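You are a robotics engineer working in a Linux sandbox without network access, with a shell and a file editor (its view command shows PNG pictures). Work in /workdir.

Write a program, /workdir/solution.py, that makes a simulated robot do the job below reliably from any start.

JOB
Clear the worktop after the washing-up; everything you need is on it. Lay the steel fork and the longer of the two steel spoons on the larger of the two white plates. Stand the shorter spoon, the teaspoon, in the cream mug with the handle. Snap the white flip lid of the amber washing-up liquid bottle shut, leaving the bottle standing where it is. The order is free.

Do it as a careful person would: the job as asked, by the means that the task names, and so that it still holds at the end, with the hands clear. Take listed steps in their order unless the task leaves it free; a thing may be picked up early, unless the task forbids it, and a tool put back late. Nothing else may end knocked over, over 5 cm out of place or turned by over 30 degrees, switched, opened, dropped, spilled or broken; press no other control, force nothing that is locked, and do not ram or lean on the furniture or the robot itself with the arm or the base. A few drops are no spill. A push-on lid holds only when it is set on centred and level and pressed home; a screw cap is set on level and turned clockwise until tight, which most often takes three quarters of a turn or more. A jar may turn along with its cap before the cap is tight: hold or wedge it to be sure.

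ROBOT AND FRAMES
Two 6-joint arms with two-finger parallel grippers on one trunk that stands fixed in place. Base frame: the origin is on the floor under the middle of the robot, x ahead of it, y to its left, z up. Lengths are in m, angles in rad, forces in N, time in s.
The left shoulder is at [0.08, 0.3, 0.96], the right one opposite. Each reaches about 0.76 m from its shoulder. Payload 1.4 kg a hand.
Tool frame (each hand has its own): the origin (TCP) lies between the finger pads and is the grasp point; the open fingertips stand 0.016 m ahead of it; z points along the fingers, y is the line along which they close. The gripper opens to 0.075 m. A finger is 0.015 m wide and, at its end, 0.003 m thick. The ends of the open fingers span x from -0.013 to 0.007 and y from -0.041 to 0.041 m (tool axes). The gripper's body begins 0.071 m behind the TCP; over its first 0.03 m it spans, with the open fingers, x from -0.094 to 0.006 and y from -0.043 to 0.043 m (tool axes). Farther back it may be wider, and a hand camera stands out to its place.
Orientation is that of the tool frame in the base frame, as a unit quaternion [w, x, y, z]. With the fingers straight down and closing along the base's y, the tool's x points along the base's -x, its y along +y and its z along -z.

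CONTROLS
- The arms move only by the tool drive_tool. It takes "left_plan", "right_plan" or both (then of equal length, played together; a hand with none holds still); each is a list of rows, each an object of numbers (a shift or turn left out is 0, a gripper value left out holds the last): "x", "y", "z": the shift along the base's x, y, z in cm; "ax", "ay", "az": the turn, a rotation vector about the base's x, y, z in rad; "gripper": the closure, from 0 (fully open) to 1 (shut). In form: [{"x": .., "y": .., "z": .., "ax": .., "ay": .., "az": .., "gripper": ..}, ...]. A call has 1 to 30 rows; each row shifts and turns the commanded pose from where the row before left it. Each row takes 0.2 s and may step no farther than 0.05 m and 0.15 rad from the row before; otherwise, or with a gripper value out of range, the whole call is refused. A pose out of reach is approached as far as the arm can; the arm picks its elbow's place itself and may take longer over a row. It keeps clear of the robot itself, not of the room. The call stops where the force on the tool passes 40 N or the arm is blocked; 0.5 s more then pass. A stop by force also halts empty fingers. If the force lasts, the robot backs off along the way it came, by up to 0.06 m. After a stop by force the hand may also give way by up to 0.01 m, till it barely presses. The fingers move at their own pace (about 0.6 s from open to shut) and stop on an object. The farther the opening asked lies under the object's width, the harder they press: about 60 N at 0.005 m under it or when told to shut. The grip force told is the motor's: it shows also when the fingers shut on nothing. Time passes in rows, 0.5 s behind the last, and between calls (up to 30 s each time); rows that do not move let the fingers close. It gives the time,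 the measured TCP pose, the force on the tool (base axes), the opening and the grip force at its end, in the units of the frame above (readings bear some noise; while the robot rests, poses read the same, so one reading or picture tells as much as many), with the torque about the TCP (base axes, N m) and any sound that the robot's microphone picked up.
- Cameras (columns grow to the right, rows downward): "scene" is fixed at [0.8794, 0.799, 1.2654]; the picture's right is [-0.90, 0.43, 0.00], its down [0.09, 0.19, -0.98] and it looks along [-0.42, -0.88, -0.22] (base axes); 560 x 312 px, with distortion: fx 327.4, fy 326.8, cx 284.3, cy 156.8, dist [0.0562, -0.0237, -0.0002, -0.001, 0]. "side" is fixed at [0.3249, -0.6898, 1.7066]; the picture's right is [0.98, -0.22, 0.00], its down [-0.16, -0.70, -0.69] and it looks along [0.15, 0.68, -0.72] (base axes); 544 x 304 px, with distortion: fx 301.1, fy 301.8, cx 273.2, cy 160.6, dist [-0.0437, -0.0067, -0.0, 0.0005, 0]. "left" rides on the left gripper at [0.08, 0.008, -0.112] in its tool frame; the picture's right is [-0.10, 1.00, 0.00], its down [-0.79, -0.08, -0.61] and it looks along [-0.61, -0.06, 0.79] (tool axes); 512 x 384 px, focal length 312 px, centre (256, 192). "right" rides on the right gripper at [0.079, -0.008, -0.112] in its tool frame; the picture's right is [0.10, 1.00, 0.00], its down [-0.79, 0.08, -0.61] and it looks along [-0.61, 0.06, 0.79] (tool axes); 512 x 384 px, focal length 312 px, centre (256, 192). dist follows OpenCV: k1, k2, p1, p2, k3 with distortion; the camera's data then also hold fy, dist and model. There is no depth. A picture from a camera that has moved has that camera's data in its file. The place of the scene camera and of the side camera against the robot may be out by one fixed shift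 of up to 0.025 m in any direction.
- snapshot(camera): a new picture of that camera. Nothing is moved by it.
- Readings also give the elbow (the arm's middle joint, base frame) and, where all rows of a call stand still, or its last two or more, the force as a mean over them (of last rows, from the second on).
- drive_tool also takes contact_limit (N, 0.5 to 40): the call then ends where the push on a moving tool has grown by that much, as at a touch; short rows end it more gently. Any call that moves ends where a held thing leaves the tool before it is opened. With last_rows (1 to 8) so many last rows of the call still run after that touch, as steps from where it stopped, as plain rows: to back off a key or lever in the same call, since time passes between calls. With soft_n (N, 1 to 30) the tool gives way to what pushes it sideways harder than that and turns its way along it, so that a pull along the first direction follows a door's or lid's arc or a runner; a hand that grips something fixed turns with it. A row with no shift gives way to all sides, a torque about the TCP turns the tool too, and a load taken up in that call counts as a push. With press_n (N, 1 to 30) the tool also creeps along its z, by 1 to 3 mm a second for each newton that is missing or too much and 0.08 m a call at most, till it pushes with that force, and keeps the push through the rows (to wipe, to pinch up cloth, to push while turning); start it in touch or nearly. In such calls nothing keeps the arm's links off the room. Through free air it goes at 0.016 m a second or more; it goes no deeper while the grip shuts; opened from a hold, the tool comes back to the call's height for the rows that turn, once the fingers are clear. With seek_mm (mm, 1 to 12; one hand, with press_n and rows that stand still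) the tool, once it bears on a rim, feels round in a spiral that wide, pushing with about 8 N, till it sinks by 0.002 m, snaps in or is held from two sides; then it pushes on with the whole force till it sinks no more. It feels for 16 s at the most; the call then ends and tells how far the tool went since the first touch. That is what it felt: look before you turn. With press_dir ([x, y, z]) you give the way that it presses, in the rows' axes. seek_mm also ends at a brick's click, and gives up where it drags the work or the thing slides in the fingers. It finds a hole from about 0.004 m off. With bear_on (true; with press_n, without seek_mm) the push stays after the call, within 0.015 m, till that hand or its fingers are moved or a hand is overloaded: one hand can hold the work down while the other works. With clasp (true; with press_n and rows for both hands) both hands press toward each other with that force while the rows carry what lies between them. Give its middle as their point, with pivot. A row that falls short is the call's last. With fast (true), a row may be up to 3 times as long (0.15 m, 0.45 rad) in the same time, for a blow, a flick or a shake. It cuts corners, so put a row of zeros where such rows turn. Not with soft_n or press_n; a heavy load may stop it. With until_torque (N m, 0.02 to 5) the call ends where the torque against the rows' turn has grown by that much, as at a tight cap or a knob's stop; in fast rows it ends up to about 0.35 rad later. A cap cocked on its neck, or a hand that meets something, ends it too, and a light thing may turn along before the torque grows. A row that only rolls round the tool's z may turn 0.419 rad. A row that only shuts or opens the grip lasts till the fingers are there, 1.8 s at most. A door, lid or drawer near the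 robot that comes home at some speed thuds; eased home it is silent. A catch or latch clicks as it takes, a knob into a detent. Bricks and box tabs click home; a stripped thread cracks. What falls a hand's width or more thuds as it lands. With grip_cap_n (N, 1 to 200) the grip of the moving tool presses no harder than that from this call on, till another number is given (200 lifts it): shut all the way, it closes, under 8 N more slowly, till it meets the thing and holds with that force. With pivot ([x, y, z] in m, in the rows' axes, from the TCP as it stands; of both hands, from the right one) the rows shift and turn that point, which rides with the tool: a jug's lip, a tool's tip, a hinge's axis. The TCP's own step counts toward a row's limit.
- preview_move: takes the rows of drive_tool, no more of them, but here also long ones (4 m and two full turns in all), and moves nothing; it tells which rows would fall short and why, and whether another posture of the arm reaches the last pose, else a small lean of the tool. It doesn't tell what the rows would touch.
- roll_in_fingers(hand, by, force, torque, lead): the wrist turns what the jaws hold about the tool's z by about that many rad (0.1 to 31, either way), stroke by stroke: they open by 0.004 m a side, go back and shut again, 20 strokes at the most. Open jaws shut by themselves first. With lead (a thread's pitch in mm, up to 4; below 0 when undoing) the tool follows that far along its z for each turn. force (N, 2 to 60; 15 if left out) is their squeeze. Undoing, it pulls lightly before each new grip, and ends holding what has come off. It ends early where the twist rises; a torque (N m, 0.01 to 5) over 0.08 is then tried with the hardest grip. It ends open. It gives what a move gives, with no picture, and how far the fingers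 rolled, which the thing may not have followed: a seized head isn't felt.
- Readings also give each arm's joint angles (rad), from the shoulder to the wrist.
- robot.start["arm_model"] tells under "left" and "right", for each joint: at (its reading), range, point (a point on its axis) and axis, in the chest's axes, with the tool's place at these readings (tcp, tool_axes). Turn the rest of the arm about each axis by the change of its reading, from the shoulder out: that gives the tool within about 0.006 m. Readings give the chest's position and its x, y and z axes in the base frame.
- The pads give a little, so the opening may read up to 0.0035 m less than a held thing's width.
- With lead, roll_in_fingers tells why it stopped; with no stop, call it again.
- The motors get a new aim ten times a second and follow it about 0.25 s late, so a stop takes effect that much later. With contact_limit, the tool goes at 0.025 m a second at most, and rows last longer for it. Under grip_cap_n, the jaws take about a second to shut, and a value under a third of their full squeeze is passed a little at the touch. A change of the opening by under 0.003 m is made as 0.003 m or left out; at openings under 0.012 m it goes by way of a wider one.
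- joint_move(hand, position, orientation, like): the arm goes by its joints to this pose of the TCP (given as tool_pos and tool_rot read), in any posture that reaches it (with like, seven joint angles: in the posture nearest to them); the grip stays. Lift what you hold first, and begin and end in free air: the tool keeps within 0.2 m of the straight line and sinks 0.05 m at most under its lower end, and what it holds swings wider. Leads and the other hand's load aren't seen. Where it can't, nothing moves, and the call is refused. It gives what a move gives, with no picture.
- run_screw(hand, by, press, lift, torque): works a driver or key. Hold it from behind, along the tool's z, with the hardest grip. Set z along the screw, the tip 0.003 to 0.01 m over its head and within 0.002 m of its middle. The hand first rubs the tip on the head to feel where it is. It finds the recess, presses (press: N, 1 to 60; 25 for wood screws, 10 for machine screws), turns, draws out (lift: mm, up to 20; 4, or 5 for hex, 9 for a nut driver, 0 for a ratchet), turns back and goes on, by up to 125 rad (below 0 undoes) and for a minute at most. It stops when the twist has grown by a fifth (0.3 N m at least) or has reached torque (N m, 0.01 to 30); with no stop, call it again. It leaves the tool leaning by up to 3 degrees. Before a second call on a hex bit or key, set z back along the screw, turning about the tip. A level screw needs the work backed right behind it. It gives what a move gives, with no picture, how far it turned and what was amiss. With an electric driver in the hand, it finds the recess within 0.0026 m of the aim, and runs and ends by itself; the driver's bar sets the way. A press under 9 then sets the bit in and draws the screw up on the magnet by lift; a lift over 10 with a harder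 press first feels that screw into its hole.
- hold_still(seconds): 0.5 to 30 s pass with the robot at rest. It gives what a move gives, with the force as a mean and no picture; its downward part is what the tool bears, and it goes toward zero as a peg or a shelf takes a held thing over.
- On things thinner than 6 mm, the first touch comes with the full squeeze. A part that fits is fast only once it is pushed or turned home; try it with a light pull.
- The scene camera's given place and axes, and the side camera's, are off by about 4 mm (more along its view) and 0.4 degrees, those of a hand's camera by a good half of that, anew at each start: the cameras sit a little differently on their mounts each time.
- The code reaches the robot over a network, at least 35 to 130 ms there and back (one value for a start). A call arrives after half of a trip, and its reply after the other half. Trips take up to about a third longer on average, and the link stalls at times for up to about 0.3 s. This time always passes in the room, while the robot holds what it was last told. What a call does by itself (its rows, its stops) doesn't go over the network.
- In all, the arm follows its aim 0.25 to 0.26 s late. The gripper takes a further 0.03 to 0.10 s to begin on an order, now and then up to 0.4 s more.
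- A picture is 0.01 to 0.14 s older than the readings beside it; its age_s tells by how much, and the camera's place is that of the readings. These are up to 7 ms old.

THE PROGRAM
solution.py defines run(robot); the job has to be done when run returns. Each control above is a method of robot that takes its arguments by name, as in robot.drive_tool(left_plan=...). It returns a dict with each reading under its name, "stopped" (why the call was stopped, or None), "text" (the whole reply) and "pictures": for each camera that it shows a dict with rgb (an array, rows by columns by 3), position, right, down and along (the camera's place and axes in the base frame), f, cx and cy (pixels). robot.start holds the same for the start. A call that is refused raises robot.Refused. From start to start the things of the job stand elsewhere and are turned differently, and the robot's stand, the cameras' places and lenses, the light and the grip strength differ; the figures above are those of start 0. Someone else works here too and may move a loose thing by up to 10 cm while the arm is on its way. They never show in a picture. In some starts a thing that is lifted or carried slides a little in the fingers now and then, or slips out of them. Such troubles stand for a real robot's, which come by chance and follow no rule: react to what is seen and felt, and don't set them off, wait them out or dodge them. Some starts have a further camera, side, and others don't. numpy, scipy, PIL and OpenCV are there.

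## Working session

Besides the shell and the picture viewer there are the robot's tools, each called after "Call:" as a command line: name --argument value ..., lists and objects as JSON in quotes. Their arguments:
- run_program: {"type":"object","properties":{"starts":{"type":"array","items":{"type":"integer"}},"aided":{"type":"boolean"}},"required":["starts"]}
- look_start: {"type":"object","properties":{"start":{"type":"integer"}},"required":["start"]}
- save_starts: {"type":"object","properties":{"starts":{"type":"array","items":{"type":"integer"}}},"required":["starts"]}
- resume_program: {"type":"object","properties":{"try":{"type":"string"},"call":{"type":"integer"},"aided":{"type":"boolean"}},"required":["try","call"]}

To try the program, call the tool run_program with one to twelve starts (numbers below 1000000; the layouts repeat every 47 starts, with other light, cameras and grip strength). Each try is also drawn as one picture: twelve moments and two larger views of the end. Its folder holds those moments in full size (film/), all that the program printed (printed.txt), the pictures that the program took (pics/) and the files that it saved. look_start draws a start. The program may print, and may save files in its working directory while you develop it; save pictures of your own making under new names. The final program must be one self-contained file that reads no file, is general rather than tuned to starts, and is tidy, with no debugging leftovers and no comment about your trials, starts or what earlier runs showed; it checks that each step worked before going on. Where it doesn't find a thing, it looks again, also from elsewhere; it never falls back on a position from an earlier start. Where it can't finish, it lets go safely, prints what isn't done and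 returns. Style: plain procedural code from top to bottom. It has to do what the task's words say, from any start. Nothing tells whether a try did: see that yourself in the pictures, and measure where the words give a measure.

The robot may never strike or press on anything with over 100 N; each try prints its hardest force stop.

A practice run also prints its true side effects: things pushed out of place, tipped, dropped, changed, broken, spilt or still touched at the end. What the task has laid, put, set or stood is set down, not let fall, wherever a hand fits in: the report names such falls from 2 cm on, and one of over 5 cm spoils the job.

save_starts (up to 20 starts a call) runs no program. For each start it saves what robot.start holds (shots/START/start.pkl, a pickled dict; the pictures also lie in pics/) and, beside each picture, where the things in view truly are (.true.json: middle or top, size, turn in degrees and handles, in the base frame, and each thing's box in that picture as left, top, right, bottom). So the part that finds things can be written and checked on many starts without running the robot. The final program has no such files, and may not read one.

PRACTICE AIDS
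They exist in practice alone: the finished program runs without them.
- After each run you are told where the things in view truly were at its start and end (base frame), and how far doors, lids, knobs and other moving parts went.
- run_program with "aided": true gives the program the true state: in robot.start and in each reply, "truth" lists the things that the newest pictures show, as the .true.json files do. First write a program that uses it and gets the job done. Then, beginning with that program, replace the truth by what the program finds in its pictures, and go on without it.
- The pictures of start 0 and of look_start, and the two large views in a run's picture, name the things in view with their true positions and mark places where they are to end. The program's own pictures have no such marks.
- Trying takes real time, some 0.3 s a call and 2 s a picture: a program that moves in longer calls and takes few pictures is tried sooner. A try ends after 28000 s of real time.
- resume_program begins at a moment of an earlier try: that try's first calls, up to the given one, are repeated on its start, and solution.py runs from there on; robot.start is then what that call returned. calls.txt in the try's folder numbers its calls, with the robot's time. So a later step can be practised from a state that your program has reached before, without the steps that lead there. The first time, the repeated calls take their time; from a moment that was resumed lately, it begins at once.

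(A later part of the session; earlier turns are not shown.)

```bash
cd /workdir && sed -n 1020,1420p solution.py
```

```text
SURVEY_SHIFTS = np.array([(0, 0, 0, 0, 0), (12, 0.04, 0, 4, 0), (-10, 0.06, 0.01, 5, 0)])
ANYWHERE = np.zeros(6), 2.0
SOLIDS = ("plate", "mug", "bottle", "spray")


def note(job, name, views, near, reach):
    """Search the views for a thing near a pose, note its pose and tell whether it was found."""
    if name in PROFILES:
        pose, score = find_piece(job, views, name, near, reach)
    elif name == "spray":
        pose, score = find_spray(views)
    else:
        pose, score = find_solid(views, name, near, reach)
    if score < (0.48 if name in PROFILES else 0.22):
        return False
    job["things"][name] = {"pose": pose, "views": list(views)}
    if name == "mug":
        job["things"][name]["handle"] = find_mug_handle(views, pose)
    return True


def note_pieces(job, views):
    """Find the missing cutlery in the views, the clearest piece first, and look closer at an unclear
    one. A short piece's outline also fits on a longer piece, so it counts a little less."""
    missing = [name for name in job["to do"] if name in PROFILES and name not in job["things"]]
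    while missing:
        found = {name: find_piece(job, views, name, *ANYWHERE) for name in missing}
        name = max(missing, key=lambda each: found[each][1] * PROFILES[each][-1, 0] ** 0.5)
        missing.remove(name)
        pose, score = found[name]
        if score > 0.55:
            job["things"][name] = {"pose": pose, "views": list(views)}
        elif score > 0.15:
            find_again(job, nearer_hand(job, pose), name, pose)


def survey(job, wanted):
    """Look the whole worktop over with both hands, again from elsewhere while wanted things are missing."""
    first = len(job["views"])
    for change in SURVEY_SHIFTS:
        for hand in HANDS:
            make_way(job, hand)
            set_width(job, hand, 0)
            for settings in SURVEY + change:
                travel(job, hand, station(job, hand, *settings))
                look(job, hand)
        views = job["views"][first:]
        map_worktop(job, views)
        for name in SOLIDS:
            if name not in job["things"]:
                note(job, name, views, *ANYWHERE)
        note_pieces(job, views)
        if job["things"].keys() >= wanted:
            return True
    return False


def landmarks(name, pose):
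    """Points that a view of the whole thing, with its outline, shows."""
    if name in PROFILES:
        return laid_at(outline(PROFILES[name])[::2, 0], pose)
    angle, height, radius = np.transpose(SILHOUETTES[name][2])[:3]
    return laid_at(1.13 * radius[:, None] * level(np.radians(angle + 180) - pose[2]) + height[:, None] * UP, pose)


def confirm(job, name, view, needed=0.15):
    """Tell whether a new view agrees with a thing's noted place, and if so refine its pose.
    A view that shows less than the needed share of that place does not."""
    thing = job["things"][name]
    views, pose = thing["views"] + [view], thing["pose"]
    if name in PROFILES:
        pose = refine_piece(job, views, name, pose[None])[0][0]
        score = edge_support([view], laid_at(outline(PROFILES[name]), pose), 1.5).mean()
    else:
        pose = refine_solid(views, name, pose[None], True)[0][0]
        score = silhouette_scores([view], name, pose[None], 0.018 if name == "plate" else 0.005, True)[0]
    seen = sample(view["free"], project(view, landmarks(name, pose))).mean() / 255
    if seen < 0.15:
        return seen >= needed
    if score > 0.3 * seen:
        thing.update(pose=pose, views=views)
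    return score > 0.3 * seen


def still_there(job, hand, name):
    """Look from close by whether a thing is still at its place. Such a picture shows little, so it does
    not count against a place that was doubted before and then borne out by a fuller look."""
    place = job["things"][name]["pose"][:2]
    if confirm(job, name, look(job, hand), 0):
        return True
    job["doubted"].append(place)
    return (norm(job["doubted"] - place) < 0.015).sum() > 1


def find_again(job, hand, name, near, load=None):
    """Search for a thing round a pose, with ever more views, and tell whether it was found."""
    job["things"].pop(name, None)
    views, around = [], level(np.linspace(0, 2 * np.pi, 12, endpoint=False))
    for attempt in range(5):
        views.append(look_at(job, hand, np.r_[near[:2], TOP] + (0.09 + 0.02 * attempt) * around, views, load))
        if attempt >= 2 and note(job, name, views, near, 0.22):
            return True
    return False


def check_place(job, hand, name, load=None):
    """Look at a thing afresh, and search for it if it has been moved."""
    pose = job["things"][name]["pose"]
    view = look_at(job, hand, landmarks(name, pose), load=load)
    return confirm(job, name, view) or find_again(job, hand, name, pose, load)


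def nearer_hand(job, place):
    """The hand on a place's side of the worktop, with the other one out of its way."""
    hand = "left" if place[1] > 0 else "right"
    make_way(job, hand)
    return hand


# ---------------------------------------------------------------- planning grasps and goals

# Places along each piece where it may be pinched, the best first.
GRIP_AT = {"fork": [-0.014, -0.034, 0.004, -0.06, 0.048, 0.078],
           "spoon": [-0.01, -0.032, 0.008, 0.022, -0.056, 0.061],
           "teaspoon": [-0.014, -0.021, -0.028, 0.008, -0.045, 0.045]}
STEEL_THICKNESS = 0.0025
HOVERS, CARRY = (0.04, 0.055, 0.075), 0.045


def lying(job, name):
    """The frame that a piece would have face up where it lies."""
    return piece_frame(resting(job, name, job["things"][name]["pose"][None] * [1, 1, 1, 1, 0, 0])[0])


def grasps(job, name):
    """Tool frames, in a piece's frame, that pinch it across with the fingertips on the worktop, and how
    awkward each is: the more so, the less of the piece stands above the higher fingertip."""
    along, flip, tilt, bank = combinations(GRIP_AT[name], [0, np.pi], np.radians(np.arange(-30, 41, 10)),
                                           np.radians([-22, -15, -9, -4, 0, 4, 9, 15, 22]))
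    axes, profile, pose = tool_axes(flip, tilt, bank), PROFILES[name], job["things"][name]["pose"]
    spine = carried(np.linalg.inv(lying(job, name)), laid_at(profile * [1, 0, 1], pose))
    half, aside, height = (np.interp(along, profile[:, 0], column) for column in (profile[:, 1], *spine.T[1:]))
    height += STEEL_THICKNESS * (abs(pose[5]) > 1)
    pinches = np.column_stack([along, aside, height])
    tips = pinches - (height - half * np.abs(bank))[:, None] * axes[..., 2] / axes[:, 2:, 2]
    bite = np.maximum(height - (0.013 + 2 * half) * np.abs(bank), 0.001)
    awkward = (1.5 * tilt**2 + 20 * bank**2 + 25 * np.abs(along - along[0]) + (0.004 / bite) ** 2
               + 2 * (half > 0.01))
    return frame(tips - axes @ FINGERTIP, axes), awkward


def opening(name, grasp):
    """How far the fingers open round a piece at a grasp."""
    return 0.018 + 2 * np.interp(grasp[0, 3], *PROFILES[name].T[:2])


def crowding(job, name, frames, skip):
    """How near a piece comes to other things in each frame; infinite where too near."""
    profile = PROFILES[name]
    gaps = (post_gaps(job, carried(frames, profile * [1, 0, 0]), skip) - profile[:, 1]).min(-1)
    return np.where(gaps > 0.002, 0.008 / (gaps + 1e-9), np.inf)


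def plate_goals(job, name):
    """Frames of a piece over the plate and lying on it beside its middle, and their costs."""
    facing, aside = combinations(np.radians(np.arange(0, 360, 15)), [-0.046, -0.034, -0.022, 0.022, 0.034, 0.046])
    middles = job["things"]["plate"]["pose"][:2] + aside[:, None] * level(facing + np.pi / 2)[:, :2]
    poses = resting(job, name, flat_poses(middles, facing))
    ends = piece_frame(poses)
    costs = 40 * np.abs(aside) + crowding(job, name, ends, (name, "plate"))
    return raised(piece_frame(flat_poses(middles, facing)), CARRY), ends, costs


def mug_goals(job, name):
    """Frames of a piece hanging over the mug and standing in it, and their costs."""
    facing, lean, gap = combinations(np.radians(np.arange(90, 271, 10)), np.radians([0, 8, 15, 22]), [0.003, 0.009])
    axes = turn(facing[:, None] * UP) @ turn((np.pi / 2 - lean)[:, None] * [0, 1.0, 0])
    foot = np.r_[job["things"]["mug"]["pose"][:2], TOP] - axes @ (PROFILES[name][-1] * [1, 0, 0.7])
    inside = 0.045 * np.tan(lean)[:, None] * level(facing) + (MUG_FLOOR + gap[:, None]) * UP
    return frame(foot + (MUG_RIM + 0.018) * UP, axes), frame(foot + inside, axes), 6 * (lean - 0.15) ** 2 + 60 * gap


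def hover_costs(job, hand, tools):
    """The cost of hovering with open fingers at each of the distances from the tool frames."""
    return np.array([0.3 * strain(job, hand, backed(tools, distance), FULL_WIDTH) + 25 * (HOVERS[-1] - distance)
                     for distance in HOVERS])


def taking_costs(job, hand, name, tools, width):
    """The cost of taking a piece at each of the tool frames, with the fingers so far apart.
    Frames like those that have missed before cost more."""
    skip = (name, "plate") if carried(tools, FINGERTIP[None])[..., 2].min() > TOP + 0.005 else (name,)
    costs = (strain(job, hand, tools, width, skip) + hover_costs(job, hand, tools).min(0)
             + 0.3 * strain(job, hand, raised(tools, CARRY), 0, skip))
    apart, turned = parts(tools - np.reshape(job["missed"], (-1, 1, 4, 4)))
    return costs + 0.3 * np.exp(-(norm(apart) / 0.015) ** 2 - (norm(norm(turned)) / 0.6) ** 2).sum(0) ** 2


def goal_costs(job, hand, name, grasp, goals, start):
    """The cost of bringing a piece, held by a grasp, from a tool frame to each of its goals."""
    overs, ends, costs = goals
    way = joints_for(job, hand, overs @ grasp)[0] - joints_for(job, hand, start)[0]
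    return (costs + 0.2 * norm(way) + 0.5 * strain(job, hand, overs @ grasp, 0, (name,))
            + strain(job, hand, ends @ grasp, opening(name, grasp), (name,)))


def plans(job, name, goals):
    """Pairs of hand and grasp that can take a piece, and the cost of each for every goal."""
    (choices, awkward), pairs, costs = grasps(job, name), [None], [goals[2] + np.inf]
    piece = lying(job, name)
    for hand in HANDS:
        taking = awkward + np.concatenate([taking_costs(job, hand, name, piece @ some, opening(name, some.mean(0)))
                                           for some in np.split(choices, len(GRIP_AT[name]))])
        for k in np.argsort(taking)[:min(90, np.isfinite(taking).sum())]:
            pairs.append((hand, choices[k]))
            costs.append(taking[k] + goal_costs(job, hand, name, choices[k], goals, piece @ choices[k]))
    return pairs, np.array(costs)


def worktop_goals(job, name, near):
    """Frames of a piece over and on free parts of the worktop near a place, and their costs."""
    x, y, facing = combinations(np.arange(-0.15, 0.13, 0.03), np.arange(-0.2, 0.21, 0.05), np.arange(0, 360, 15))
    ends = piece_frame(flat_poses(near[:2] + np.column_stack([x, y]), np.radians(facing)))
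    costs = 4 * np.hypot(x, y) + 2 * crowding(job, name, ends, (name,))
    costs[~on_worktop(job, carried(ends, surround(name, 0.01)), 0.015).all(-1)] = np.inf
    keep = np.argsort(costs)[:min(600, np.isfinite(costs).sum() + 1)]
    return raised(ends[keep], CARRY), ends[keep], costs[keep]


def onward_costs(job, name, frames, goals):
    """The least cost of taking a piece from each frame and bringing it to one of the goals, at once
    or by way of another of the frames."""
    choices, awkward = grasps(job, name)
    handy = awkward < awkward.min() + 2.7
    choices, awkward, costs = choices[handy], awkward[handy], []
    for hand in HANDS:
        placing = awkward + [goal_costs(job, hand, name, grasp, goals, goals[0] @ grasp).min() for grasp in choices]
        costs += [placing[k] + taking_costs(job, hand, name, frames @ choices[k], opening(name, choices[k]))
                  for k in np.argsort(placing)[:24]]
    apart = 2 * norm(frames[:, None, :3, 0] - frames[:, :3, 0]) + 20 * norm(frames[:, None, :3, 3] - frames[:, :3, 3])
    return (np.min(costs, axis=0) + 2 * apart + 4 * (apart > 0)).min(-1)


def goals_of(job, name):
    return mug_goals(job, name) if name == "teaspoon" else plate_goals(job, name)


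def room_costs(job, name, ends):
    """How costly it is to lay the piece that is still to come opposite each of the frames."""
    other = "fork" if name == "spoon" else "spoon"
    if name == "teaspoon" or other not in job["things"] or on_plate(job, other):
        return 0
    goals, middle = plate_goals(job, other), job["things"]["plate"]["pose"][:2]
    sides = heading(ends[:, None, :2, 3] - middle) - heading(goals[1][:, :2, 3] - middle)
    return np.where(np.cos(sides) < -0.95, plans(job, other, goals)[1].min(0), 9).min(-1)


def choose_move(job, name):
    """A hand and grasp for a piece, or None, and its goals: those of the job or, where these are
    hard to reach, places on the worktop from which they are easier."""
    overs, ends, costs = goals = goals_of(job, name)
    direct = overs, ends, costs + room_costs(job, name, ends)
    pairs, totals = plans(job, name, direct)
    least = totals.min() - direct[2].min()
    if not least < 6:
        overs, ends, costs = worktop_goals(job, name, job["things"][name]["pose"])
        halfway = overs, ends, costs + onward_costs(job, name, ends, goals)
        others, sums = plans(job, name, halfway)
        if not least < sums.min():
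            return others[sums.min(-1).argmin()], halfway, None
    return pairs[totals.min(-1).argmin()], direct, "mug" if name == "teaspoon" else "plate"


# ---------------------------------------------------------------- handling the cutlery

def holding(job, hand):
    """Tell whether the shut fingers have something between them."""
    return set_width(job, hand, 0) > 0.0006


def withdraw(job, hand, tool, width):
    """Open the fingers to a width and draw them back from a tool frame, till they shut on nothing."""
    distance = HOVERS[hover_costs(job, hand, tool[None]).argmin()]
    for more in (0, 0.02, 0.04):
        set_width(job, hand, width + more / 2)
        move_to(job, hand, backed(tool, distance + more))
        if not holding(job, hand):
            break


def lift(job, hand, name, tool):
    """Raise the piece held at a tool frame, first drawing it away if it could catch under the plate's rim."""
    if "plate" in job["things"]:
        out = laid_at(surround(name, 0), job["things"][name]["pose"])[:, :2] - job["things"]["plate"]["pose"][:2]
        overlap = PLATE_RADIUS + 0.012 - norm(out).min()
        if 0 < overlap < 0.055:
            tool = frame(overlap * level(heading(out[norm(out).argmin()]))) @ tool
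            move_to(job, hand, raised(tool, 0.004), 0.005)
    return move_to(job, hand, raised(tool, CARRY), 0.01)


def pick_up(job, hand, name, grasp):
    """Pinch a piece and lift it; tell whether it is in the hand."""
    tool = lying(job, name) @ grasp
    hover = HOVERS[hover_costs(job, hand, tool[None]).argmin()]
    set_width(job, hand, 0)
    if not travel(job, hand, backed(tool, hover)):
        return False
    set_width(job, hand, FULL_WIDTH)
    if not still_there(job, hand, name):
        return False
    tool = lying(job, name) @ grasp
    set_width(job, hand, opening(name, grasp))
    if (move_to(job, hand, backed(tool, 0.02)) and settle(job, hand, backed(tool, 0.02))
            and still_there(job, hand, name)):
        shift(job, hand, 0.026 * tool[:3, 2])
        if holding(job, hand) and lift(job, hand, name, tool) and holding(job, hand):
            return True
    withdraw(job, hand, tool, opening(name, grasp))
    return False


def deliver(job, hand, name, grasp, goals, target):
    """Carry the piece in the hand to the best of its goals and set it down there, or else back where it
    lay. The plate or mug that is the target is looked at on the way. Return where the piece was let go."""
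    load, origin = (name, np.linalg.inv(grasp)), lying(job, name) @ grasp
    del job["things"][name]
    for attempt in range(5):
        costs = goal_costs(job, hand, name, grasp, goals, tool_now(job, hand))
        over, end = goals[0][costs.argmin()] @ grasp, goals[1][costs.argmin()] @ grasp
        there = np.isfinite(costs.min()) and travel(job, hand, over, load) and settle(job, hand, over)
        if there and (not target or still_there(job, hand, target)) and holding(job, hand):
            low = raised(end, 0.006)
            there = move_to(job, hand, low, 0.01) and settle(job, hand, low, near=0.014)
            if there and (not target or still_there(job, hand, target)):
                shift(job, hand, -0.006 * UP)
                break
            move_to(job, hand, over, 0.01)
        if not holding(job, hand):
            return pose_under(tool_now(job, hand) @ load[1])
        if target and attempt < 3 and check_place(job, hand, target, load):
            goals = goals_of(job, name)
        else:
            goals, target = worktop_goals(job, name, parts(origin)[0]), None
    else:
        end = origin
        travel(job, hand, raised(end, CARRY), load)
        move_to(job, hand, end, 0.008)
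    withdraw(job, hand, end, opening(name, grasp))
    return pose_under(end @ load[1])


def on_plate(job, name):
    """Tell whether a piece is known to lie on the plate with its whole length."""
    return name in job["things"] and ground(job, laid_at(surround(name, 0), job["things"][name]["pose"])).all()


def stands_in_mug(job, hand, place):
    """Look whether a spoon that was let go at a place stands in the mug."""
    mug, views = job["things"].get("mug"), []
    if not mug or norm(place[:2] - mug["pose"][:2]) > 0.07:
        return False
    for count in range(5):
        views.append(look_at(job, hand, landmarks("mug", mug["pose"]) + 0.02 * UP, views))
        if count >= 2:
            mug["pose"] = find_solid(views, "mug", mug["pose"], 0.12)[0]
            top, score = find_leaning_handle(views, mug["pose"])
            if score > 0.22:
                mug["handle"] = np.vstack([mug["handle"], top + 0.015 * UP])
                return True
    return False


def put_away(job, name):
    """Bring a piece of cutlery to its place, again if need be; tell whether it was seen there."""
    home = "mug" if name == "teaspoon" else "plate"
    for _ in range(8):
        if not (job["things"].keys() >= {name, home} or survey(job, {name, home})):
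            return False
        if home == "plate" and on_plate(job, name):
            return True
        if home == "mug" and not check_place(job, nearer_hand(job, job["things"]["mug"]["pose"]), "mug"):
            continue
        choice, goals, target = choose_move(job, name)
        place = job["things"][name]["pose"]
        if not choice:
            find_again(job, nearer_hand(job, place), name, place)
            return False
        hand, grasp = choice
        make_way(job, hand)
        if pick_up(job, hand, name, grasp):
            place = deliver(job, hand, name, grasp, goals, target)
            if home == "mug" and stands_in_mug(job, hand, place):
                return True
        else:
            job["missed"].append(lying(job, name) @ grasp)
            set_width(job, hand, 0)
        find_again(job, hand, name, place)
    return home == "plate" and on_plate(job, name)
```

```bash
cd /workdir && sed -n 1420,1610p solution.py
```

```text
# ---------------------------------------------------------------- the flip lid

CAP_RADIUS, CAP_FOOT, CAP_TOP, LID_THICKNESS = 0.0157, 0.1845, 0.1955, 0.008
LID_LANDMARKS = np.array([[0, y, z] for y, z in ((-0.03, 0.235), (0, 0.235), (0.03, 0.235), (0, CAP_TOP),
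                                                 (-0.04, 0.135), (0.04, 0.135), (0, 0.005))])
# The spot under the fingers that works the lid, and its ways: distance back from the cap's middle
# against the shutting direction, and height over the cap. A lid that shuts toward the arm is drawn.
PAD = np.array([0.0075, 0.0, 0.006])
SWEEP = [(0.05, 0.052), (0.05, 0.022), (0.034, 0.022), (0.018, 0.022), (0.0, 0.021)]
DRAW = [(0.024, 0.052), (0.024, 0.035), (0.016, 0.03), (0.008, 0.026), (0.0, 0.021)]


def cap_shift(view, bottle):
    """By how much, across the line of sight, a view shows the cap off its noted place, and how well."""
    towards = heading(view["place"][:2] - bottle[:2])
    shoulder = np.hypot(0.021 * np.sin(towards - bottle[2]), 0.016 * np.cos(towards - bottle[2]))
    arc = CAP_RADIUS * level(np.radians([-75, -40, -12, 12, 40, 75]))
    strokes = [pair + z * UP for pair in np.stack([arc[:-1], arc[1:]], 1) for z in (CAP_FOOT, CAP_TOP)]
    for side in (-1, 1):
        for line in ([[0, side * CAP_RADIUS, CAP_FOOT], [0, side * CAP_RADIUS, CAP_TOP]],
                     [[0, side * shoulder, 0.172], [0, side * 0.0112, CAP_FOOT - 0.001]]):
            points = np.linspace(*line, 4)
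            strokes.extend(np.stack([points[:-1], points[1:]], 1))
    probes = np.array([[[0.011, y, CAP_FOOT + z] for z in (-0.004, 0.004)] for y in (-0.007, 0, 0.007)])
    aside, lift = combinations(np.arange(-0.012, 0.0121, 0.0005), np.arange(-0.01, 0.0101, 0.0005))
    shifts = aside[:, None] * level(towards + np.pi / 2) + lift[:, None] * UP
    poses = np.column_stack([bottle[:2] + shifts[:, :2], 0 * lift + towards, lift, 0 * lift, 0 * lift])
    amber = sample(colour_map(view, "amber"), project(view, laid_at(probes, poses))).mean(1) @ [1, -1] / 255
    scores = 0.7 * edge_support([view], laid_at(np.array(strokes), poses), 1.0).mean(-1) + 0.3 * amber
    return shifts[scores.argmax()], scores.max()


def lid_scores(view, cap, settings):
    """How well a view shows the lid's silhouette at each setting of shutting direction and angle."""
    hinges = frame(cap, turn(settings[:, :1] * UP)) @ frame([-CAP_RADIUS, 0, 0])
    lids = hinges @ frame(np.zeros(3), turn(settings[:, 1:] * [0, -1.0, 0])) @ frame([CAP_RADIUS, 0, 0])
    ring = level(np.linspace(0, 2 * np.pi, 25))
    eyes = carried(np.linalg.inv(lids), view["place"][None])[:, 0]
    outer = (eyes @ (ring[:-1] + ring[1:]).T > 0) != (eyes[:, 2:] > 0)
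    rims = CAP_RADIUS * np.stack([ring[:-1], ring[1:]], 1) + LID_THICKNESS * outer[..., None, None] * UP
    strokes = carried(lids[:, None], rims)
    clear = strokes[..., 2].mean(-1) > cap[2] + 0.004
    return (edge_support([view], strokes, 1.0) * clear).sum(-1) / clear.sum(-1)


def read_lid(views, bottle):
    """The direction in which the lid shuts, the angle at which it stands, and how sure that is."""
    settings = np.radians(np.column_stack(combinations(np.arange(0, 360, 6), np.arange(0, 131, 5))))
    scores, count = np.zeros(len(settings)), 0
    for view in views:
        offset, fit = cap_shift(view, bottle)
        if fit > 0.33:
            scores += lid_scores(view, np.r_[bottle[:2], TOP + CAP_TOP] + offset, settings)
            count += 1
    return *settings[scores.argmax()], scores.max() / max(count, 1)


def view_lid(job, hand):
    """Pictures of the bottle's top from two places with each hand, the given one last."""
    points = laid_at(LID_LANDMARKS, job["things"]["bottle"]["pose"] * [1, 1, 0, 0, 0, 0])
    views = []
    for each in sorted(HANDS, key=hand.__eq__):
        make_way(job, each)
        set_width(job, each, 0)
        for _ in range(2):
            views.append(look_at(job, each, points, views, from_above=1))
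    return views


def flat_tool(job, hand, pad, pitch, slack=0.08):
    """A tool frame that has the pad under the fingers at a place and the fingers pitched down from
    level, as far as that leaves the joints some slack; a pitch is kept the more, the greater it is."""
    out = heading(pad - job["arms"][hand]["points"][0])
    less, short = combinations(np.radians(np.arange(0, 20, 0.4)), np.arange(0, 0.021, 0.0003))
    axes = tool_axes(out, np.pi / 2 - pitch + less)
    tools = frame(pad - short[:, None] * level(out) - axes @ PAD, axes)
    beyond = np.maximum(slack - joints_for(job, hand, tools)[1], 0)
    return tools[np.argmin((0.7 + 12 * pitch) * less + 20 * short + 50 * beyond)]


def press_home(job, hand, cap, pitch):
    """Press ever harder on the lid till it clicks; stop at once if the fingers are not on it."""
    for count in range(24):
        pad = carried(tool_now(job, hand), PAD[None])[0] - cap
        if job["clicked"] or pad[2] < LID_THICKNESS - 0.007 or norm(pad[:2]) > 0.02:
            break
        depth = 0.003 if count < 9 else 0.007
        if not creep(job, hand, flat_tool(job, hand, cap + (pad[2] - depth) * UP, pitch)):
            break


def stroke_lid(job, hand, direction):
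    """Sweep the lid down with the underside of the fingers and press it; tell whether it clicked."""
    bottle = job["things"]["bottle"]["pose"]
    cap = np.r_[bottle[:2], TOP + CAP_TOP]
    out = level(heading(cap - job["arms"][hand]["points"][0]))
    away = out @ level(direction)
    pitch = 0.04 + 0.08 * away
    ready = flat_tool(job, hand, cap - 0.125 * out + 0.042 * UP, 0.43, 0.22)
    set_width(job, hand, 0.01)
    if not (travel(job, hand, ready) and settle(job, hand, ready, 0.012, 0.03)):
        return False
    offset, fit = cap_shift(look(job, hand), bottle)
    if fit < 0.27:
        return False
    cap, job["clicked"] = cap + offset, False
    tools = [flat_tool(job, hand, cap - back * level(direction) + height * UP, pitch)
             for back, height in (SWEEP if away > -0.4 else DRAW)]
    going = follow(job, hand, joints_for(job, hand, tools[0][None])[0], 0.006)
    for tool in tools:
        going = going and creep(job, hand, tool) and not job["clicked"] and settle(job, hand, tool, 0.003, 0.015)
    if going:
        press_home(job, hand, cap, pitch)
    pad = carried(tool_now(job, hand), PAD[None])[0]
    follow(job, hand, joints_for(job, hand, np.array([
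        flat_tool(job, hand, np.r_[pad[:2], cap[2] + 0.055], pitch), ready]))[0], 0.01)
    return job["clicked"]


def shut_lid(job):
    """Snap the bottle's lid shut; tell whether it was heard to click and is seen to be shut."""
    direction, clicked = None, False
    for attempt in range(5):
        if not ("bottle" in job["things"] or survey(job, {"bottle"})):
            return False
        bottle = job["things"]["bottle"]
        hand = nearer_hand(job, bottle["pose"])
        views = view_lid(job, hand)
        if sum(confirm(job, "bottle", view) for view in views) < 3:
            find_again(job, hand, "bottle", bottle["pose"])
            continue
        seen_direction, angle, sureness = read_lid(views, bottle["pose"])
        if sureness < 0.1:
            find_again(job, hand, "bottle", bottle["pose"])
            continue
        if clicked and angle < np.radians(20):
            return True
        if direction is None or angle > np.radians(30):
            direction = seen_direction
        if attempt < 4:
            clicked = stroke_lid(job, hand, direction) or clicked
    return False


# ---------------------------------------------------------------- the job

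OUTCOMES = {"lid": "lid shut", "fork": "fork on the plate", "spoon": "spoon on the plate",
            "teaspoon": "teaspoon in the mug"}


def begin(robot):
    """Set up what the program knows and draw both hands back and up from the worktop's edge."""
    job = {"robot": robot, "now": robot.start, "views": [], "ties": [], "things": {}, "missed": [],
           "doubted": [], "clicked": False, "to do": ["lid", *PROFILES],
           "arms": {hand: describe_arm(robot.start, hand) for hand in HANDS}}
    for hand in HANDS:
        way = parts(tool_now(job, hand))[0] - job["arms"][hand]["points"][0]
        swing = SIDE[hand] * np.degrees(heading(way))
        move_to(job, hand, station(job, hand, swing, 0.2, 0.13, 10), 0.03)
    return job


def check_plate(job):
    """Look once more at the plate and what has been laid on it, and list again what is no longer there."""
    laid = [name for name in ("fork", "spoon") if name not in job["to do"]]
    for name in ["plate", *laid]:
        if name in job["things"]:
            check_place(job, nearer_hand(job, job["things"][name]["pose"]), name)
    job["to do"] += [name for name in laid if not on_plate(job, name)]


def run(robot):
    job = begin(robot)
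    survey(job, {*SOLIDS, *PROFILES})
    for _ in range(3):
        for step in list(job["to do"]):
            done = shut_lid(job) if step == "lid" else put_away(job, step)
            if done:
                job["to do"].remove(step)
        check_plate(job)
        if not job["to do"]:
            break
    for hand in HANDS:
        park(job, hand)
    for step, outcome in OUTCOMES.items():
        print("Not done:" if step in job["to do"] else "Done:", outcome)
```

Call:
run_program --starts '[61,62,63,64,70,74,77,80]'

```text
start 61: the program ran to its end; ended at 401 s after 207 calls; force stops 0; side effects: none; picture: runs/021_start61/film.png
truly, at the start (base frame, m): fork middle [0.441, 0.291, 0.911], turned -92.0 degrees; dinner plate middle [0.5, 0.017, 0.912], turned -90.0 degrees; spoon middle [0.49, 0.28, 0.909], turned -90.0 degrees; teaspoon middle [0.438, -0.332, 0.907], turned -6.0 degrees; mug top [0.57, -0.218, 0.907], turned -77.0 degrees; flip lid of the washing-up liquid middle [0.692, -0.05, 1.113], turned to 70.0 degrees (shut 0.0, open 150.0); spray bottle middle [0.5, 0.453, 1.035], turned -90.0 degrees; mug middle [0.574, -0.235, 0.947], turned -77.0 degrees; middle cupboard drawer middle [0.675, -0.32, 0.777], slid to 0.0 (shut 0.0, open 0.665); top drawer unit drawer middle [0.675, 0.24, 0.777], slid to 0.0 (shut 0.0, open 0.665); side plate middle [0.71, 0.405, 0.91], turned -90.0 degrees
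truly, at the end (base frame, m): fork middle [0.507, -0.001, 0.922], turned -180.0 degrees; dinner plate middle [0.5, 0.018, 0.912], turned -90.0 degrees; spoon middle [0.513, 0.046, 0.921], turned -178.0 degrees; teaspoon middle [0.585, -0.235, 0.972], turned 126.0 degrees; mug top [0.57, -0.218, 0.907], turned -77.0 degrees; flip lid of the washing-up liquid middle [0.706, -0.043, 1.101], turned to -0.0 degrees (shut 0.0, open 150.0); spray bottle middle [0.5, 0.453, 1.035], turned -90.0 degrees; mug middle [0.574, -0.235, 0.947], turned -77.0 degrees
truly, parts that move: flip lid of the washing-up liquid turns from 0 (shut) to 150 (open) degrees: 70 at the start, -0 to 70 on the way, -0 at the end; middle cupboard drawer slides from 0 (shut) to 665 (open) mm: 0 at the start, 0 to 0 on the way, 0 at the end; top drawer unit drawer slides from 0 (shut) to 665 (open) mm: 0 at the start, 0 to 0 on the way, 0 at the end; spray bottle trigger turns from 0 (shut) to 20 (open) degrees: -0 at the start, -0 to -0 on the way, -0 at the end; tank lid turns from 0 (shut) to 160 (open) degrees: 141.2 at the start, 141.2 to 141.2 on the way, 141.2 at the end
Done: lid shut
Done: fork on the plate
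Done: spoon on the plate
Done: teaspoon in the mug

start 62: the program ran to its end; ended at 331 s after 182 calls; force stops 0; side effects: none; picture: runs/021_start62/film.png
truly, at the start (base frame, m): fork middle [0.475, 0.351, 0.911], turned -90.0 degrees; dinner plate middle [0.45, 0.117, 0.912], turned -90.0 degrees; spoon middle [0.44, 0.38, 0.909], turned -90.0 degrees; teaspoon middle [0.456, -0.168, 0.907], turned -143.0 degrees; mug top [0.498, -0.301, 0.907], turned 165.0 degrees; flip lid of the washing-up liquid middle [0.69, 0.02, 1.113], turned to 70.0 degrees (shut 0.0, open 150.0); spray bottle middle [0.45, 0.553, 1.035], turned -90.0 degrees; mug middle [0.481, -0.296, 0.947], turned 165.0 degrees; side plate middle [0.66, 0.505, 0.91], turned -90.0 degrees
truly, at the end (base frame, m): fork middle [0.443, 0.137, 0.922], turned -150.0 degrees; dinner plate middle [0.45, 0.117, 0.912], turned -90.0 degrees; spoon middle [0.469, 0.102, 0.921], turned -152.0 degrees; teaspoon middle [0.514, -0.29, 0.969], turned -154.0 degrees; mug top [0.498, -0.301, 0.907], turned 165.0 degrees; flip lid of the washing-up liquid middle [0.681, 0.009, 1.101], turned to -0.0 degrees (shut 0.0, open 150.0); spray bottle middle [0.45, 0.553, 1.035], turned -90.0 degrees; mug middle [0.481, -0.296, 0.947], turned 165.0 degrees
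truly, parts that move: flip lid of the washing-up liquid turns from 0 (shut) to 150 (open) degrees: 70 at the start, -0 to 70 on the way, -0 at the end; spray bottle trigger turns from 0 (shut) to 20 (open) degrees: -0 at the start, -0 to -0 on the way, -0 at the end; tank lid turns from 0 (shut) to 160 (open) degrees: 141.2 at the start, 141.2 to 141.2 on the way, 141.2 at the end; top drawer unit drawer slides from 0 (shut) to 665 (open) mm: 0 at the start, 0 to 0 on the way, 0 at the end; middle cupboard drawer slides from 0 (shut) to 665 (open) mm: 0 at the start, 0 to 0 on the way, 0 at the end
Done: lid shut
Done: fork on the plate
Done: spoon on the plate
Done: teaspoon in the mug

start 63: the program ran to its end; ended at 422 s after 220 calls; force stops 0; side effects: none; picture: runs/021_start63/film.png
truly, at the start (base frame, m): fork middle [0.635, 0.297, 0.911], turned -163.0 degrees; dinner plate middle [0.5, 0.067, 0.912], turned -90.0 degrees; spoon middle [0.443, 0.334, 0.909], turned 84.0 degrees; teaspoon middle [0.513, -0.15, 0.907], turned -113.0 degrees; mug top [0.523, -0.368, 0.907], turned -166.0 degrees; flip lid of the washing-up liquid middle [0.706, 0.001, 1.113], turned to 70.0 degrees (shut 0.0, open 150.0); mug middle [0.506, -0.372, 0.947], turned -166.0 degrees; spray bottle middle [0.5, 0.503, 1.035], turned -90.0 degrees; top drawer unit drawer middle [0.675, 0.29, 0.777], slid to 0.0 (shut 0.0, open 0.665); middle cupboard drawer middle [0.675, -0.27, 0.777], slid to 0.0 (shut 0.0, open 0.665); spray bottle trigger middle [0.5, 0.539, 1.125], turned to -0.0 degrees (shut 0.0, open 20.0); side plate middle [0.71, 0.455, 0.91], turned -90.0 degrees; sponge middle [0.71, 0.14, 0.916]; second drawer unit drawer middle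 [0.675, 0.29, 0.633], slid to 0.0 (shut 0.0, open 0.665)
truly, at the end (base frame, m): fork middle [0.509, 0.048, 0.923], turned -164.0 degrees; dinner plate middle [0.5, 0.067, 0.912], turned -90.0 degrees; spoon middle [0.485, 0.09, 0.921], turned 12.0 degrees; teaspoon middle [0.531, -0.351, 0.969], turned -125.0 degrees; mug top [0.523, -0.368, 0.907], turned -166.0 degrees; flip lid of the washing-up liquid middle [0.691, 0.005, 1.101], turned to -0.0 degrees (shut 0.0, open 150.0); spray bottle middle [0.5, 0.503, 1.035], turned -90.0 degrees; spray bottle trigger middle [0.5, 0.539, 1.125], turned to -0.0 degrees (shut 0.0, open 20.0); mug middle [0.506, -0.372, 0.947], turned -166.0 degrees
truly, parts that move: flip lid of the washing-up liquid turns from 0 (shut) to 150 (open) degrees: 70 at the start, -0 to 71.7 on the way, -0 at the end; top drawer unit drawer slides from 0 (shut) to 665 (open) mm: 0 at the start, 0 to 0 on the way, 0 at the end; middle cupboard drawer slides from 0 (shut) to 665 (open) mm: 0 at the start, 0 to 0 on the way, 0 at the end; spray bottle trigger turns from 0 (shut) to 20 (open) degrees: -0 at the start, -0 to -0 on the way, -0 at the end; second drawer unit drawer slides from 0 (shut) to 665 (open) mm: 0 at the start, 0 to 0 on the way, 0 at the end; tank lid turns from 0 (shut) to 160 (open) degrees: 141.2 at the start, 141.2 to 141.2 on the way, 141.2 at the end
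Done: lid shut
Done: fork on the plate
Done: spoon on the plate
Done: teaspoon in the mug

start 64: the program ran to its end; ended at 323 s after 175 calls; force stops 0; side effects: none; picture: runs/021_start64/film.png
truly, at the start (base frame, m): fork middle [0.525, 0.301, 0.911], turned -90.0 degrees; dinner plate middle [0.47, 0.031, 0.912], turned 97.0 degrees; spoon middle [0.49, 0.33, 0.909], turned -90.0 degrees; teaspoon middle [0.405, -0.24, 0.907], turned -122.0 degrees; mug top [0.478, -0.4, 0.907], turned 9.0 degrees; flip lid of the washing-up liquid middle [0.704, 0.041, 1.113], turned to 70.0 degrees (shut 0.0, open 150.0); mug middle [0.496, -0.397, 0.947], turned 9.0 degrees; spray bottle middle [0.5, 0.503, 1.035], turned -90.0 degrees; top drawer unit drawer middle [0.675, 0.29, 0.777], slid to 0.0 (shut 0.0, open 0.665); middle cupboard drawer middle [0.675, -0.27, 0.777], slid to 0.0 (shut 0.0, open 0.665); spray bottle trigger middle [0.5, 0.539, 1.125], turned to -0.0 degrees (shut 0.0, open 20.0); side plate middle [0.71, 0.455, 0.91], turned -90.0 degrees; sponge middle [0.71, 0.14, 0.916]; second drawer unit drawer middle [0.675, 0.29, 0.633], slid to 0.0 (shut 0.0, open 0.665)
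truly, at the end (base frame, m): fork middle [0.486, 0.012, 0.923], turned -150.0 degrees; dinner plate middle [0.47, 0.031, 0.912], turned 97.0 degrees; spoon middle [0.468, 0.061, 0.921], turned -146.0 degrees; teaspoon middle [0.495, -0.393, 0.969], turned -159.0 degrees; mug top [0.478, -0.4, 0.907], turned 9.0 degrees; flip lid of the washing-up liquid middle [0.709, 0.026, 1.101], turned to -0.0 degrees (shut 0.0, open 150.0); mug middle [0.496, -0.397, 0.947], turned 9.0 degrees; spray bottle middle [0.5, 0.503, 1.035], turned -90.0 degrees; spray bottle trigger middle [0.5, 0.539, 1.125], turned to -0.0 degrees (shut 0.0, open 20.0)
truly, parts that move: flip lid of the washing-up liquid turns from 0 (shut) to 150 (open) degrees: 70 at the start, -0 to 70 on the way, -0 at the end; top drawer unit drawer slides from 0 (shut) to 665 (open) mm: 0 at the start, 0 to 0 on the way, 0 at the end; middle cupboard drawer slides from 0 (shut) to 665 (open) mm: 0 at the start, 0 to 0 on the way, 0 at the end; spray bottle trigger turns from 0 (shut) to 20 (open) degrees: -0 at the start, -0 to -0 on the way, -0 at the end; second drawer unit drawer slides from 0 (shut) to 665 (open) mm: 0 at the start, 0 to 0 on the way, 0 at the end
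Done: lid shut
Done: fork on the plate
Done: spoon on the plate
Done: teaspoon in the mug

start 70: the program ran to its end; ended at 1090 s after 586 calls; force stops 0; side effects: mug tipped; mug was pushed out of place; picture: runs/021_start70/film.png
truly, at the start (base frame, m): fork middle [0.662, 0.439, 0.911], turned -5.0 degrees; dinner plate middle [0.529, 0.181, 0.912], turned 171.0 degrees; spoon middle [0.444, 0.495, 0.909], turned -108.0 degrees; teaspoon middle [0.614, -0.054, 0.908], turned -178.0 degrees; mug top [0.55, -0.22, 0.907], turned 115.0 degrees; flip lid of the washing-up liquid middle [0.757, 0.144, 1.113], turned to 70.0 degrees (shut 0.0, open 150.0); mug middle [0.542, -0.204, 0.947], turned 115.0 degrees; spray bottle middle [0.55, 0.653, 1.035], turned -90.0 degrees
truly, at the end (base frame, m): fork middle [0.743, 0.485, 0.911], turned -28.0 degrees; dinner plate middle [0.529, 0.181, 0.912], turned 171.0 degrees; spoon middle [0.527, 0.203, 0.921], turned -147.0 degrees; teaspoon middle [0.469, -0.036, 0.907], turned -105.0 degrees; mug top [0.576, -0.183, 0.938], turned 160.0 degrees; flip lid of the washing-up liquid middle [0.764, 0.158, 1.101], turned to -0.0 degrees (shut 0.0, open 150.0); spray bottle middle [0.55, 0.653, 1.035], turned -90.0 degrees; spray bottle trigger middle [0.55, 0.689, 1.125], turned to -0.0 degrees (shut 0.0, open 20.0)
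truly, parts that move: flip lid of the washing-up liquid turns from 0 (shut) to 150 (open) degrees: 70 at the start, -0 to 70 on the way, -0 at the end; spray bottle trigger turns from 0 (shut) to 20 (open) degrees: -0 at the start, -0 to -0 on the way, -0 at the end; middle cupboard drawer slides from 0 (shut) to 665 (open) mm: 0 at the start, 0 to 0 on the way, 0 at the end; tank lid turns from 0 (shut) to 160 (open) degrees: 141.2 at the start, 141.2 to 141.2 on the way, 141.2 at the end; top drawer unit drawer slides from 0 (shut) to 665 (open) mm: 0 at the start, 0 to 0 on the way, 0 at the end
Done: lid shut
Not done: fork on the plate
Done: spoon on the plate
Not done: teaspoon in the mug

start 74: the program ran to its end; ended at 353 s after 174 calls; force stops 0; side effects: none; picture: runs/021_start74/film.png
truly, at the start (base frame, m): fork middle [0.463, 0.285, 0.911], turned -8.0 degrees; dinner plate middle [0.5, 0.067, 0.912], turned -90.0 degrees; spoon middle [0.573, 0.425, 0.909], turned -90.0 degrees; teaspoon middle [0.412, -0.275, 0.907], turned 59.0 degrees; mug top [0.53, -0.296, 0.907], turned -49.0 degrees; flip lid of the washing-up liquid middle [0.745, 0.009, 1.113], turned to 70.0 degrees (shut 0.0, open 150.0); mug middle [0.542, -0.309, 0.947], turned -49.0 degrees; spray bottle middle [0.5, 0.503, 1.035], turned -90.0 degrees; middle cupboard drawer middle [0.675, -0.27, 0.777], slid to 0.0 (shut 0.0, open 0.665); top drawer unit drawer middle [0.675, 0.29, 0.777], slid to 0.0 (shut 0.0, open 0.665); spray bottle trigger middle [0.5, 0.539, 1.125], turned to -0.0 degrees (shut 0.0, open 20.0); side plate middle [0.71, 0.455, 0.91], turned -90.0 degrees; sponge middle [0.71, 0.14, 0.916]
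truly, at the end (base frame, m): fork middle [0.483, 0.056, 0.922], turned -46.0 degrees; dinner plate middle [0.5, 0.067, 0.912], turned -90.0 degrees; spoon middle [0.519, 0.073, 0.921], turned 135.0 degrees; teaspoon middle [0.547, -0.309, 0.971], turned 146.0 degrees; mug top [0.53, -0.296, 0.907], turned -49.0 degrees; flip lid of the washing-up liquid middle [0.735, -0.004, 1.101], turned to -0.0 degrees (shut 0.0, open 150.0); spray bottle middle [0.5, 0.503, 1.035], turned -90.0 degrees; spray bottle trigger middle [0.5, 0.539, 1.125], turned to -0.0 degrees (shut 0.0, open 20.0); mug middle [0.542, -0.309, 0.947], turned -49.0 degrees
truly, parts that move: flip lid of the washing-up liquid turns from 0 (shut) to 150 (open) degrees: 70 at the start, -0 to 70 on the way, -0 at the end; middle cupboard drawer slides from 0 (shut) to 665 (open) mm: 0 at the start, 0 to 0 on the way, 0 at the end; top drawer unit drawer slides from 0 (shut) to 665 (open) mm: 0 at the start, 0 to 0 on the way, 0 at the end; spray bottle trigger turns from 0 (shut) to 20 (open) degrees: -0 at the start, -0 to -0 on the way, -0 at the end; second drawer unit drawer slides from 0 (shut) to 665 (open) mm: 0 at the start, 0 to 0 on the way, 0 at the end; tank lid turns from 0 (shut) to 160 (open) degrees: 141.2 at the start, 141.2 to 141.2 on the way, 141.2 at the end
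Done: lid shut
Done: fork on the plate
Done: spoon on the plate
Done: teaspoon in the mug

start 77: the program ran to its end; ended at 361 s after 192 calls; force stops 0; side effects: none; picture: runs/021_start77/film.png
truly, at the start (base frame, m): fork middle [0.525, 0.351, 0.911], turned -90.0 degrees; dinner plate middle [0.5, 0.117, 0.912], turned -90.0 degrees; spoon middle [0.432, 0.42, 0.909], turned -86.0 degrees; teaspoon middle [0.396, -0.101, 0.907], turned -72.0 degrees; mug top [0.483, -0.266, 0.907], turned 171.0 degrees; flip lid of the washing-up liquid middle [0.734, 0.007, 1.113], turned to 70.0 degrees (shut 0.0, open 150.0); mug middle [0.465, -0.263, 0.947], turned 171.0 degrees; spray bottle middle [0.5, 0.553, 1.035], turned -90.0 degrees; spray bottle trigger middle [0.5, 0.589, 1.125], turned to -0.0 degrees (shut 0.0, open 20.0); middle cupboard drawer middle [0.675, -0.22, 0.777], slid to 0.0 (shut 0.0, open 0.665); side plate middle [0.71, 0.505, 0.91], turned -90.0 degrees; top drawer unit drawer middle [0.675, 0.34, 0.777], slid to 0.0 (shut 0.0, open 0.665)
truly, at the end (base frame, m): fork middle [0.518, 0.101, 0.923], turned -135.0 degrees; dinner plate middle [0.5, 0.117, 0.912], turned -90.0 degrees; spoon middle [0.487, 0.145, 0.921], turned -132.0 degrees; teaspoon middle [0.497, -0.252, 0.97], turned -145.0 degrees; mug top [0.483, -0.266, 0.907], turned 171.0 degrees; flip lid of the washing-up liquid middle [0.74, 0.021, 1.101], turned to -0.0 degrees (shut 0.0, open 150.0); spray bottle middle [0.5, 0.553, 1.035], turned -90.0 degrees; mug middle [0.465, -0.263, 0.947], turned 171.0 degrees; spray bottle trigger middle [0.5, 0.589, 1.125], turned to -0.0 degrees (shut 0.0, open 20.0)
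truly, parts that move: flip lid of the washing-up liquid turns from 0 (shut) to 150 (open) degrees: 70 at the start, -0 to 70 on the way, -0 at the end; spray bottle trigger turns from 0 (shut) to 20 (open) degrees: -0 at the start, -0 to -0 on the way, -0 at the end; middle cupboard drawer slides from 0 (shut) to 665 (open) mm: 0 at the start, 0 to 0 on the way, 0 at the end; top drawer unit drawer slides from 0 (shut) to 665 (open) mm: 0 at the start, 0 to 0 on the way, 0 at the end
Done: lid shut
Done: fork on the plate
Done: spoon on the plate
Done: teaspoon in the mug

start 80: the program ran to its end; ended at 324 s after 172 calls; force stops 0; side effects: none; picture: runs/021_start80/film.png
truly, at the start (base frame, m): fork middle [0.475, 0.351, 0.911], turned -90.0 degrees; dinner plate middle [0.45, 0.117, 0.912], turned -90.0 degrees; spoon middle [0.44, 0.38, 0.909], turned -90.0 degrees; teaspoon middle [0.397, -0.062, 0.907], turned 15.0 degrees; mug top [0.502, -0.293, 0.907], turned -59.0 degrees; flip lid of the washing-up liquid middle [0.636, -0.01, 1.113], turned to 70.0 degrees (shut 0.0, open 150.0); spray bottle middle [0.45, 0.553, 1.035], turned -90.0 degrees; spray bottle trigger middle [0.45, 0.589, 1.125], turned to -0.0 degrees (shut 0.0, open 20.0); mug middle [0.511, -0.308, 0.947], turned -59.0 degrees; side plate middle [0.66, 0.505, 0.91], turned -90.0 degrees
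truly, at the end (base frame, m): fork middle [0.44, 0.137, 0.923], turned -151.0 degrees; dinner plate middle [0.45, 0.117, 0.912], turned -90.0 degrees; spoon middle [0.47, 0.103, 0.921], turned -151.0 degrees; teaspoon middle [0.513, -0.313, 0.971], turned 118.0 degrees; mug top [0.502, -0.293, 0.907], turned -59.0 degrees; flip lid of the washing-up liquid middle [0.636, 0.005, 1.101], turned to -0.0 degrees (shut 0.0, open 150.0); spray bottle middle [0.45, 0.553, 1.035], turned -90.0 degrees; spray bottle trigger middle [0.45, 0.589, 1.125], turned to -0.0 degrees (shut 0.0, open 20.0); mug middle [0.511, -0.308, 0.947], turned -59.0 degrees
truly, parts that move: flip lid of the washing-up liquid turns from 0 (shut) to 150 (open) degrees: 70 at the start, -0 to 70.1 on the way, -0 at the end; spray bottle trigger turns from 0 (shut) to 20 (open) degrees: -0 at the start, -0 to -0 on the way, -0 at the end; second drawer unit drawer slides from 0 (shut) to 665 (open) mm: 0 at the start, 0 to 0 on the way, 0 at the end; middle cupboard drawer slides from 0 (shut) to 665 (open) mm: 0 at the start, 0 to 0 on the way, 0 at the end; tank lid turns from 0 (shut) to 160 (open) degrees: 141.2 at the start, 141.2 to 141.2 on the way, 141.2 at the end; top drawer unit drawer slides from 0 (shut) to 665 (open) mm: 0 at the start, 0 to 0 on the way, 0 at the end
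Done: lid shut
Done: fork on the plate
Done: spoon on the plate
Done: teaspoon in the mug
```

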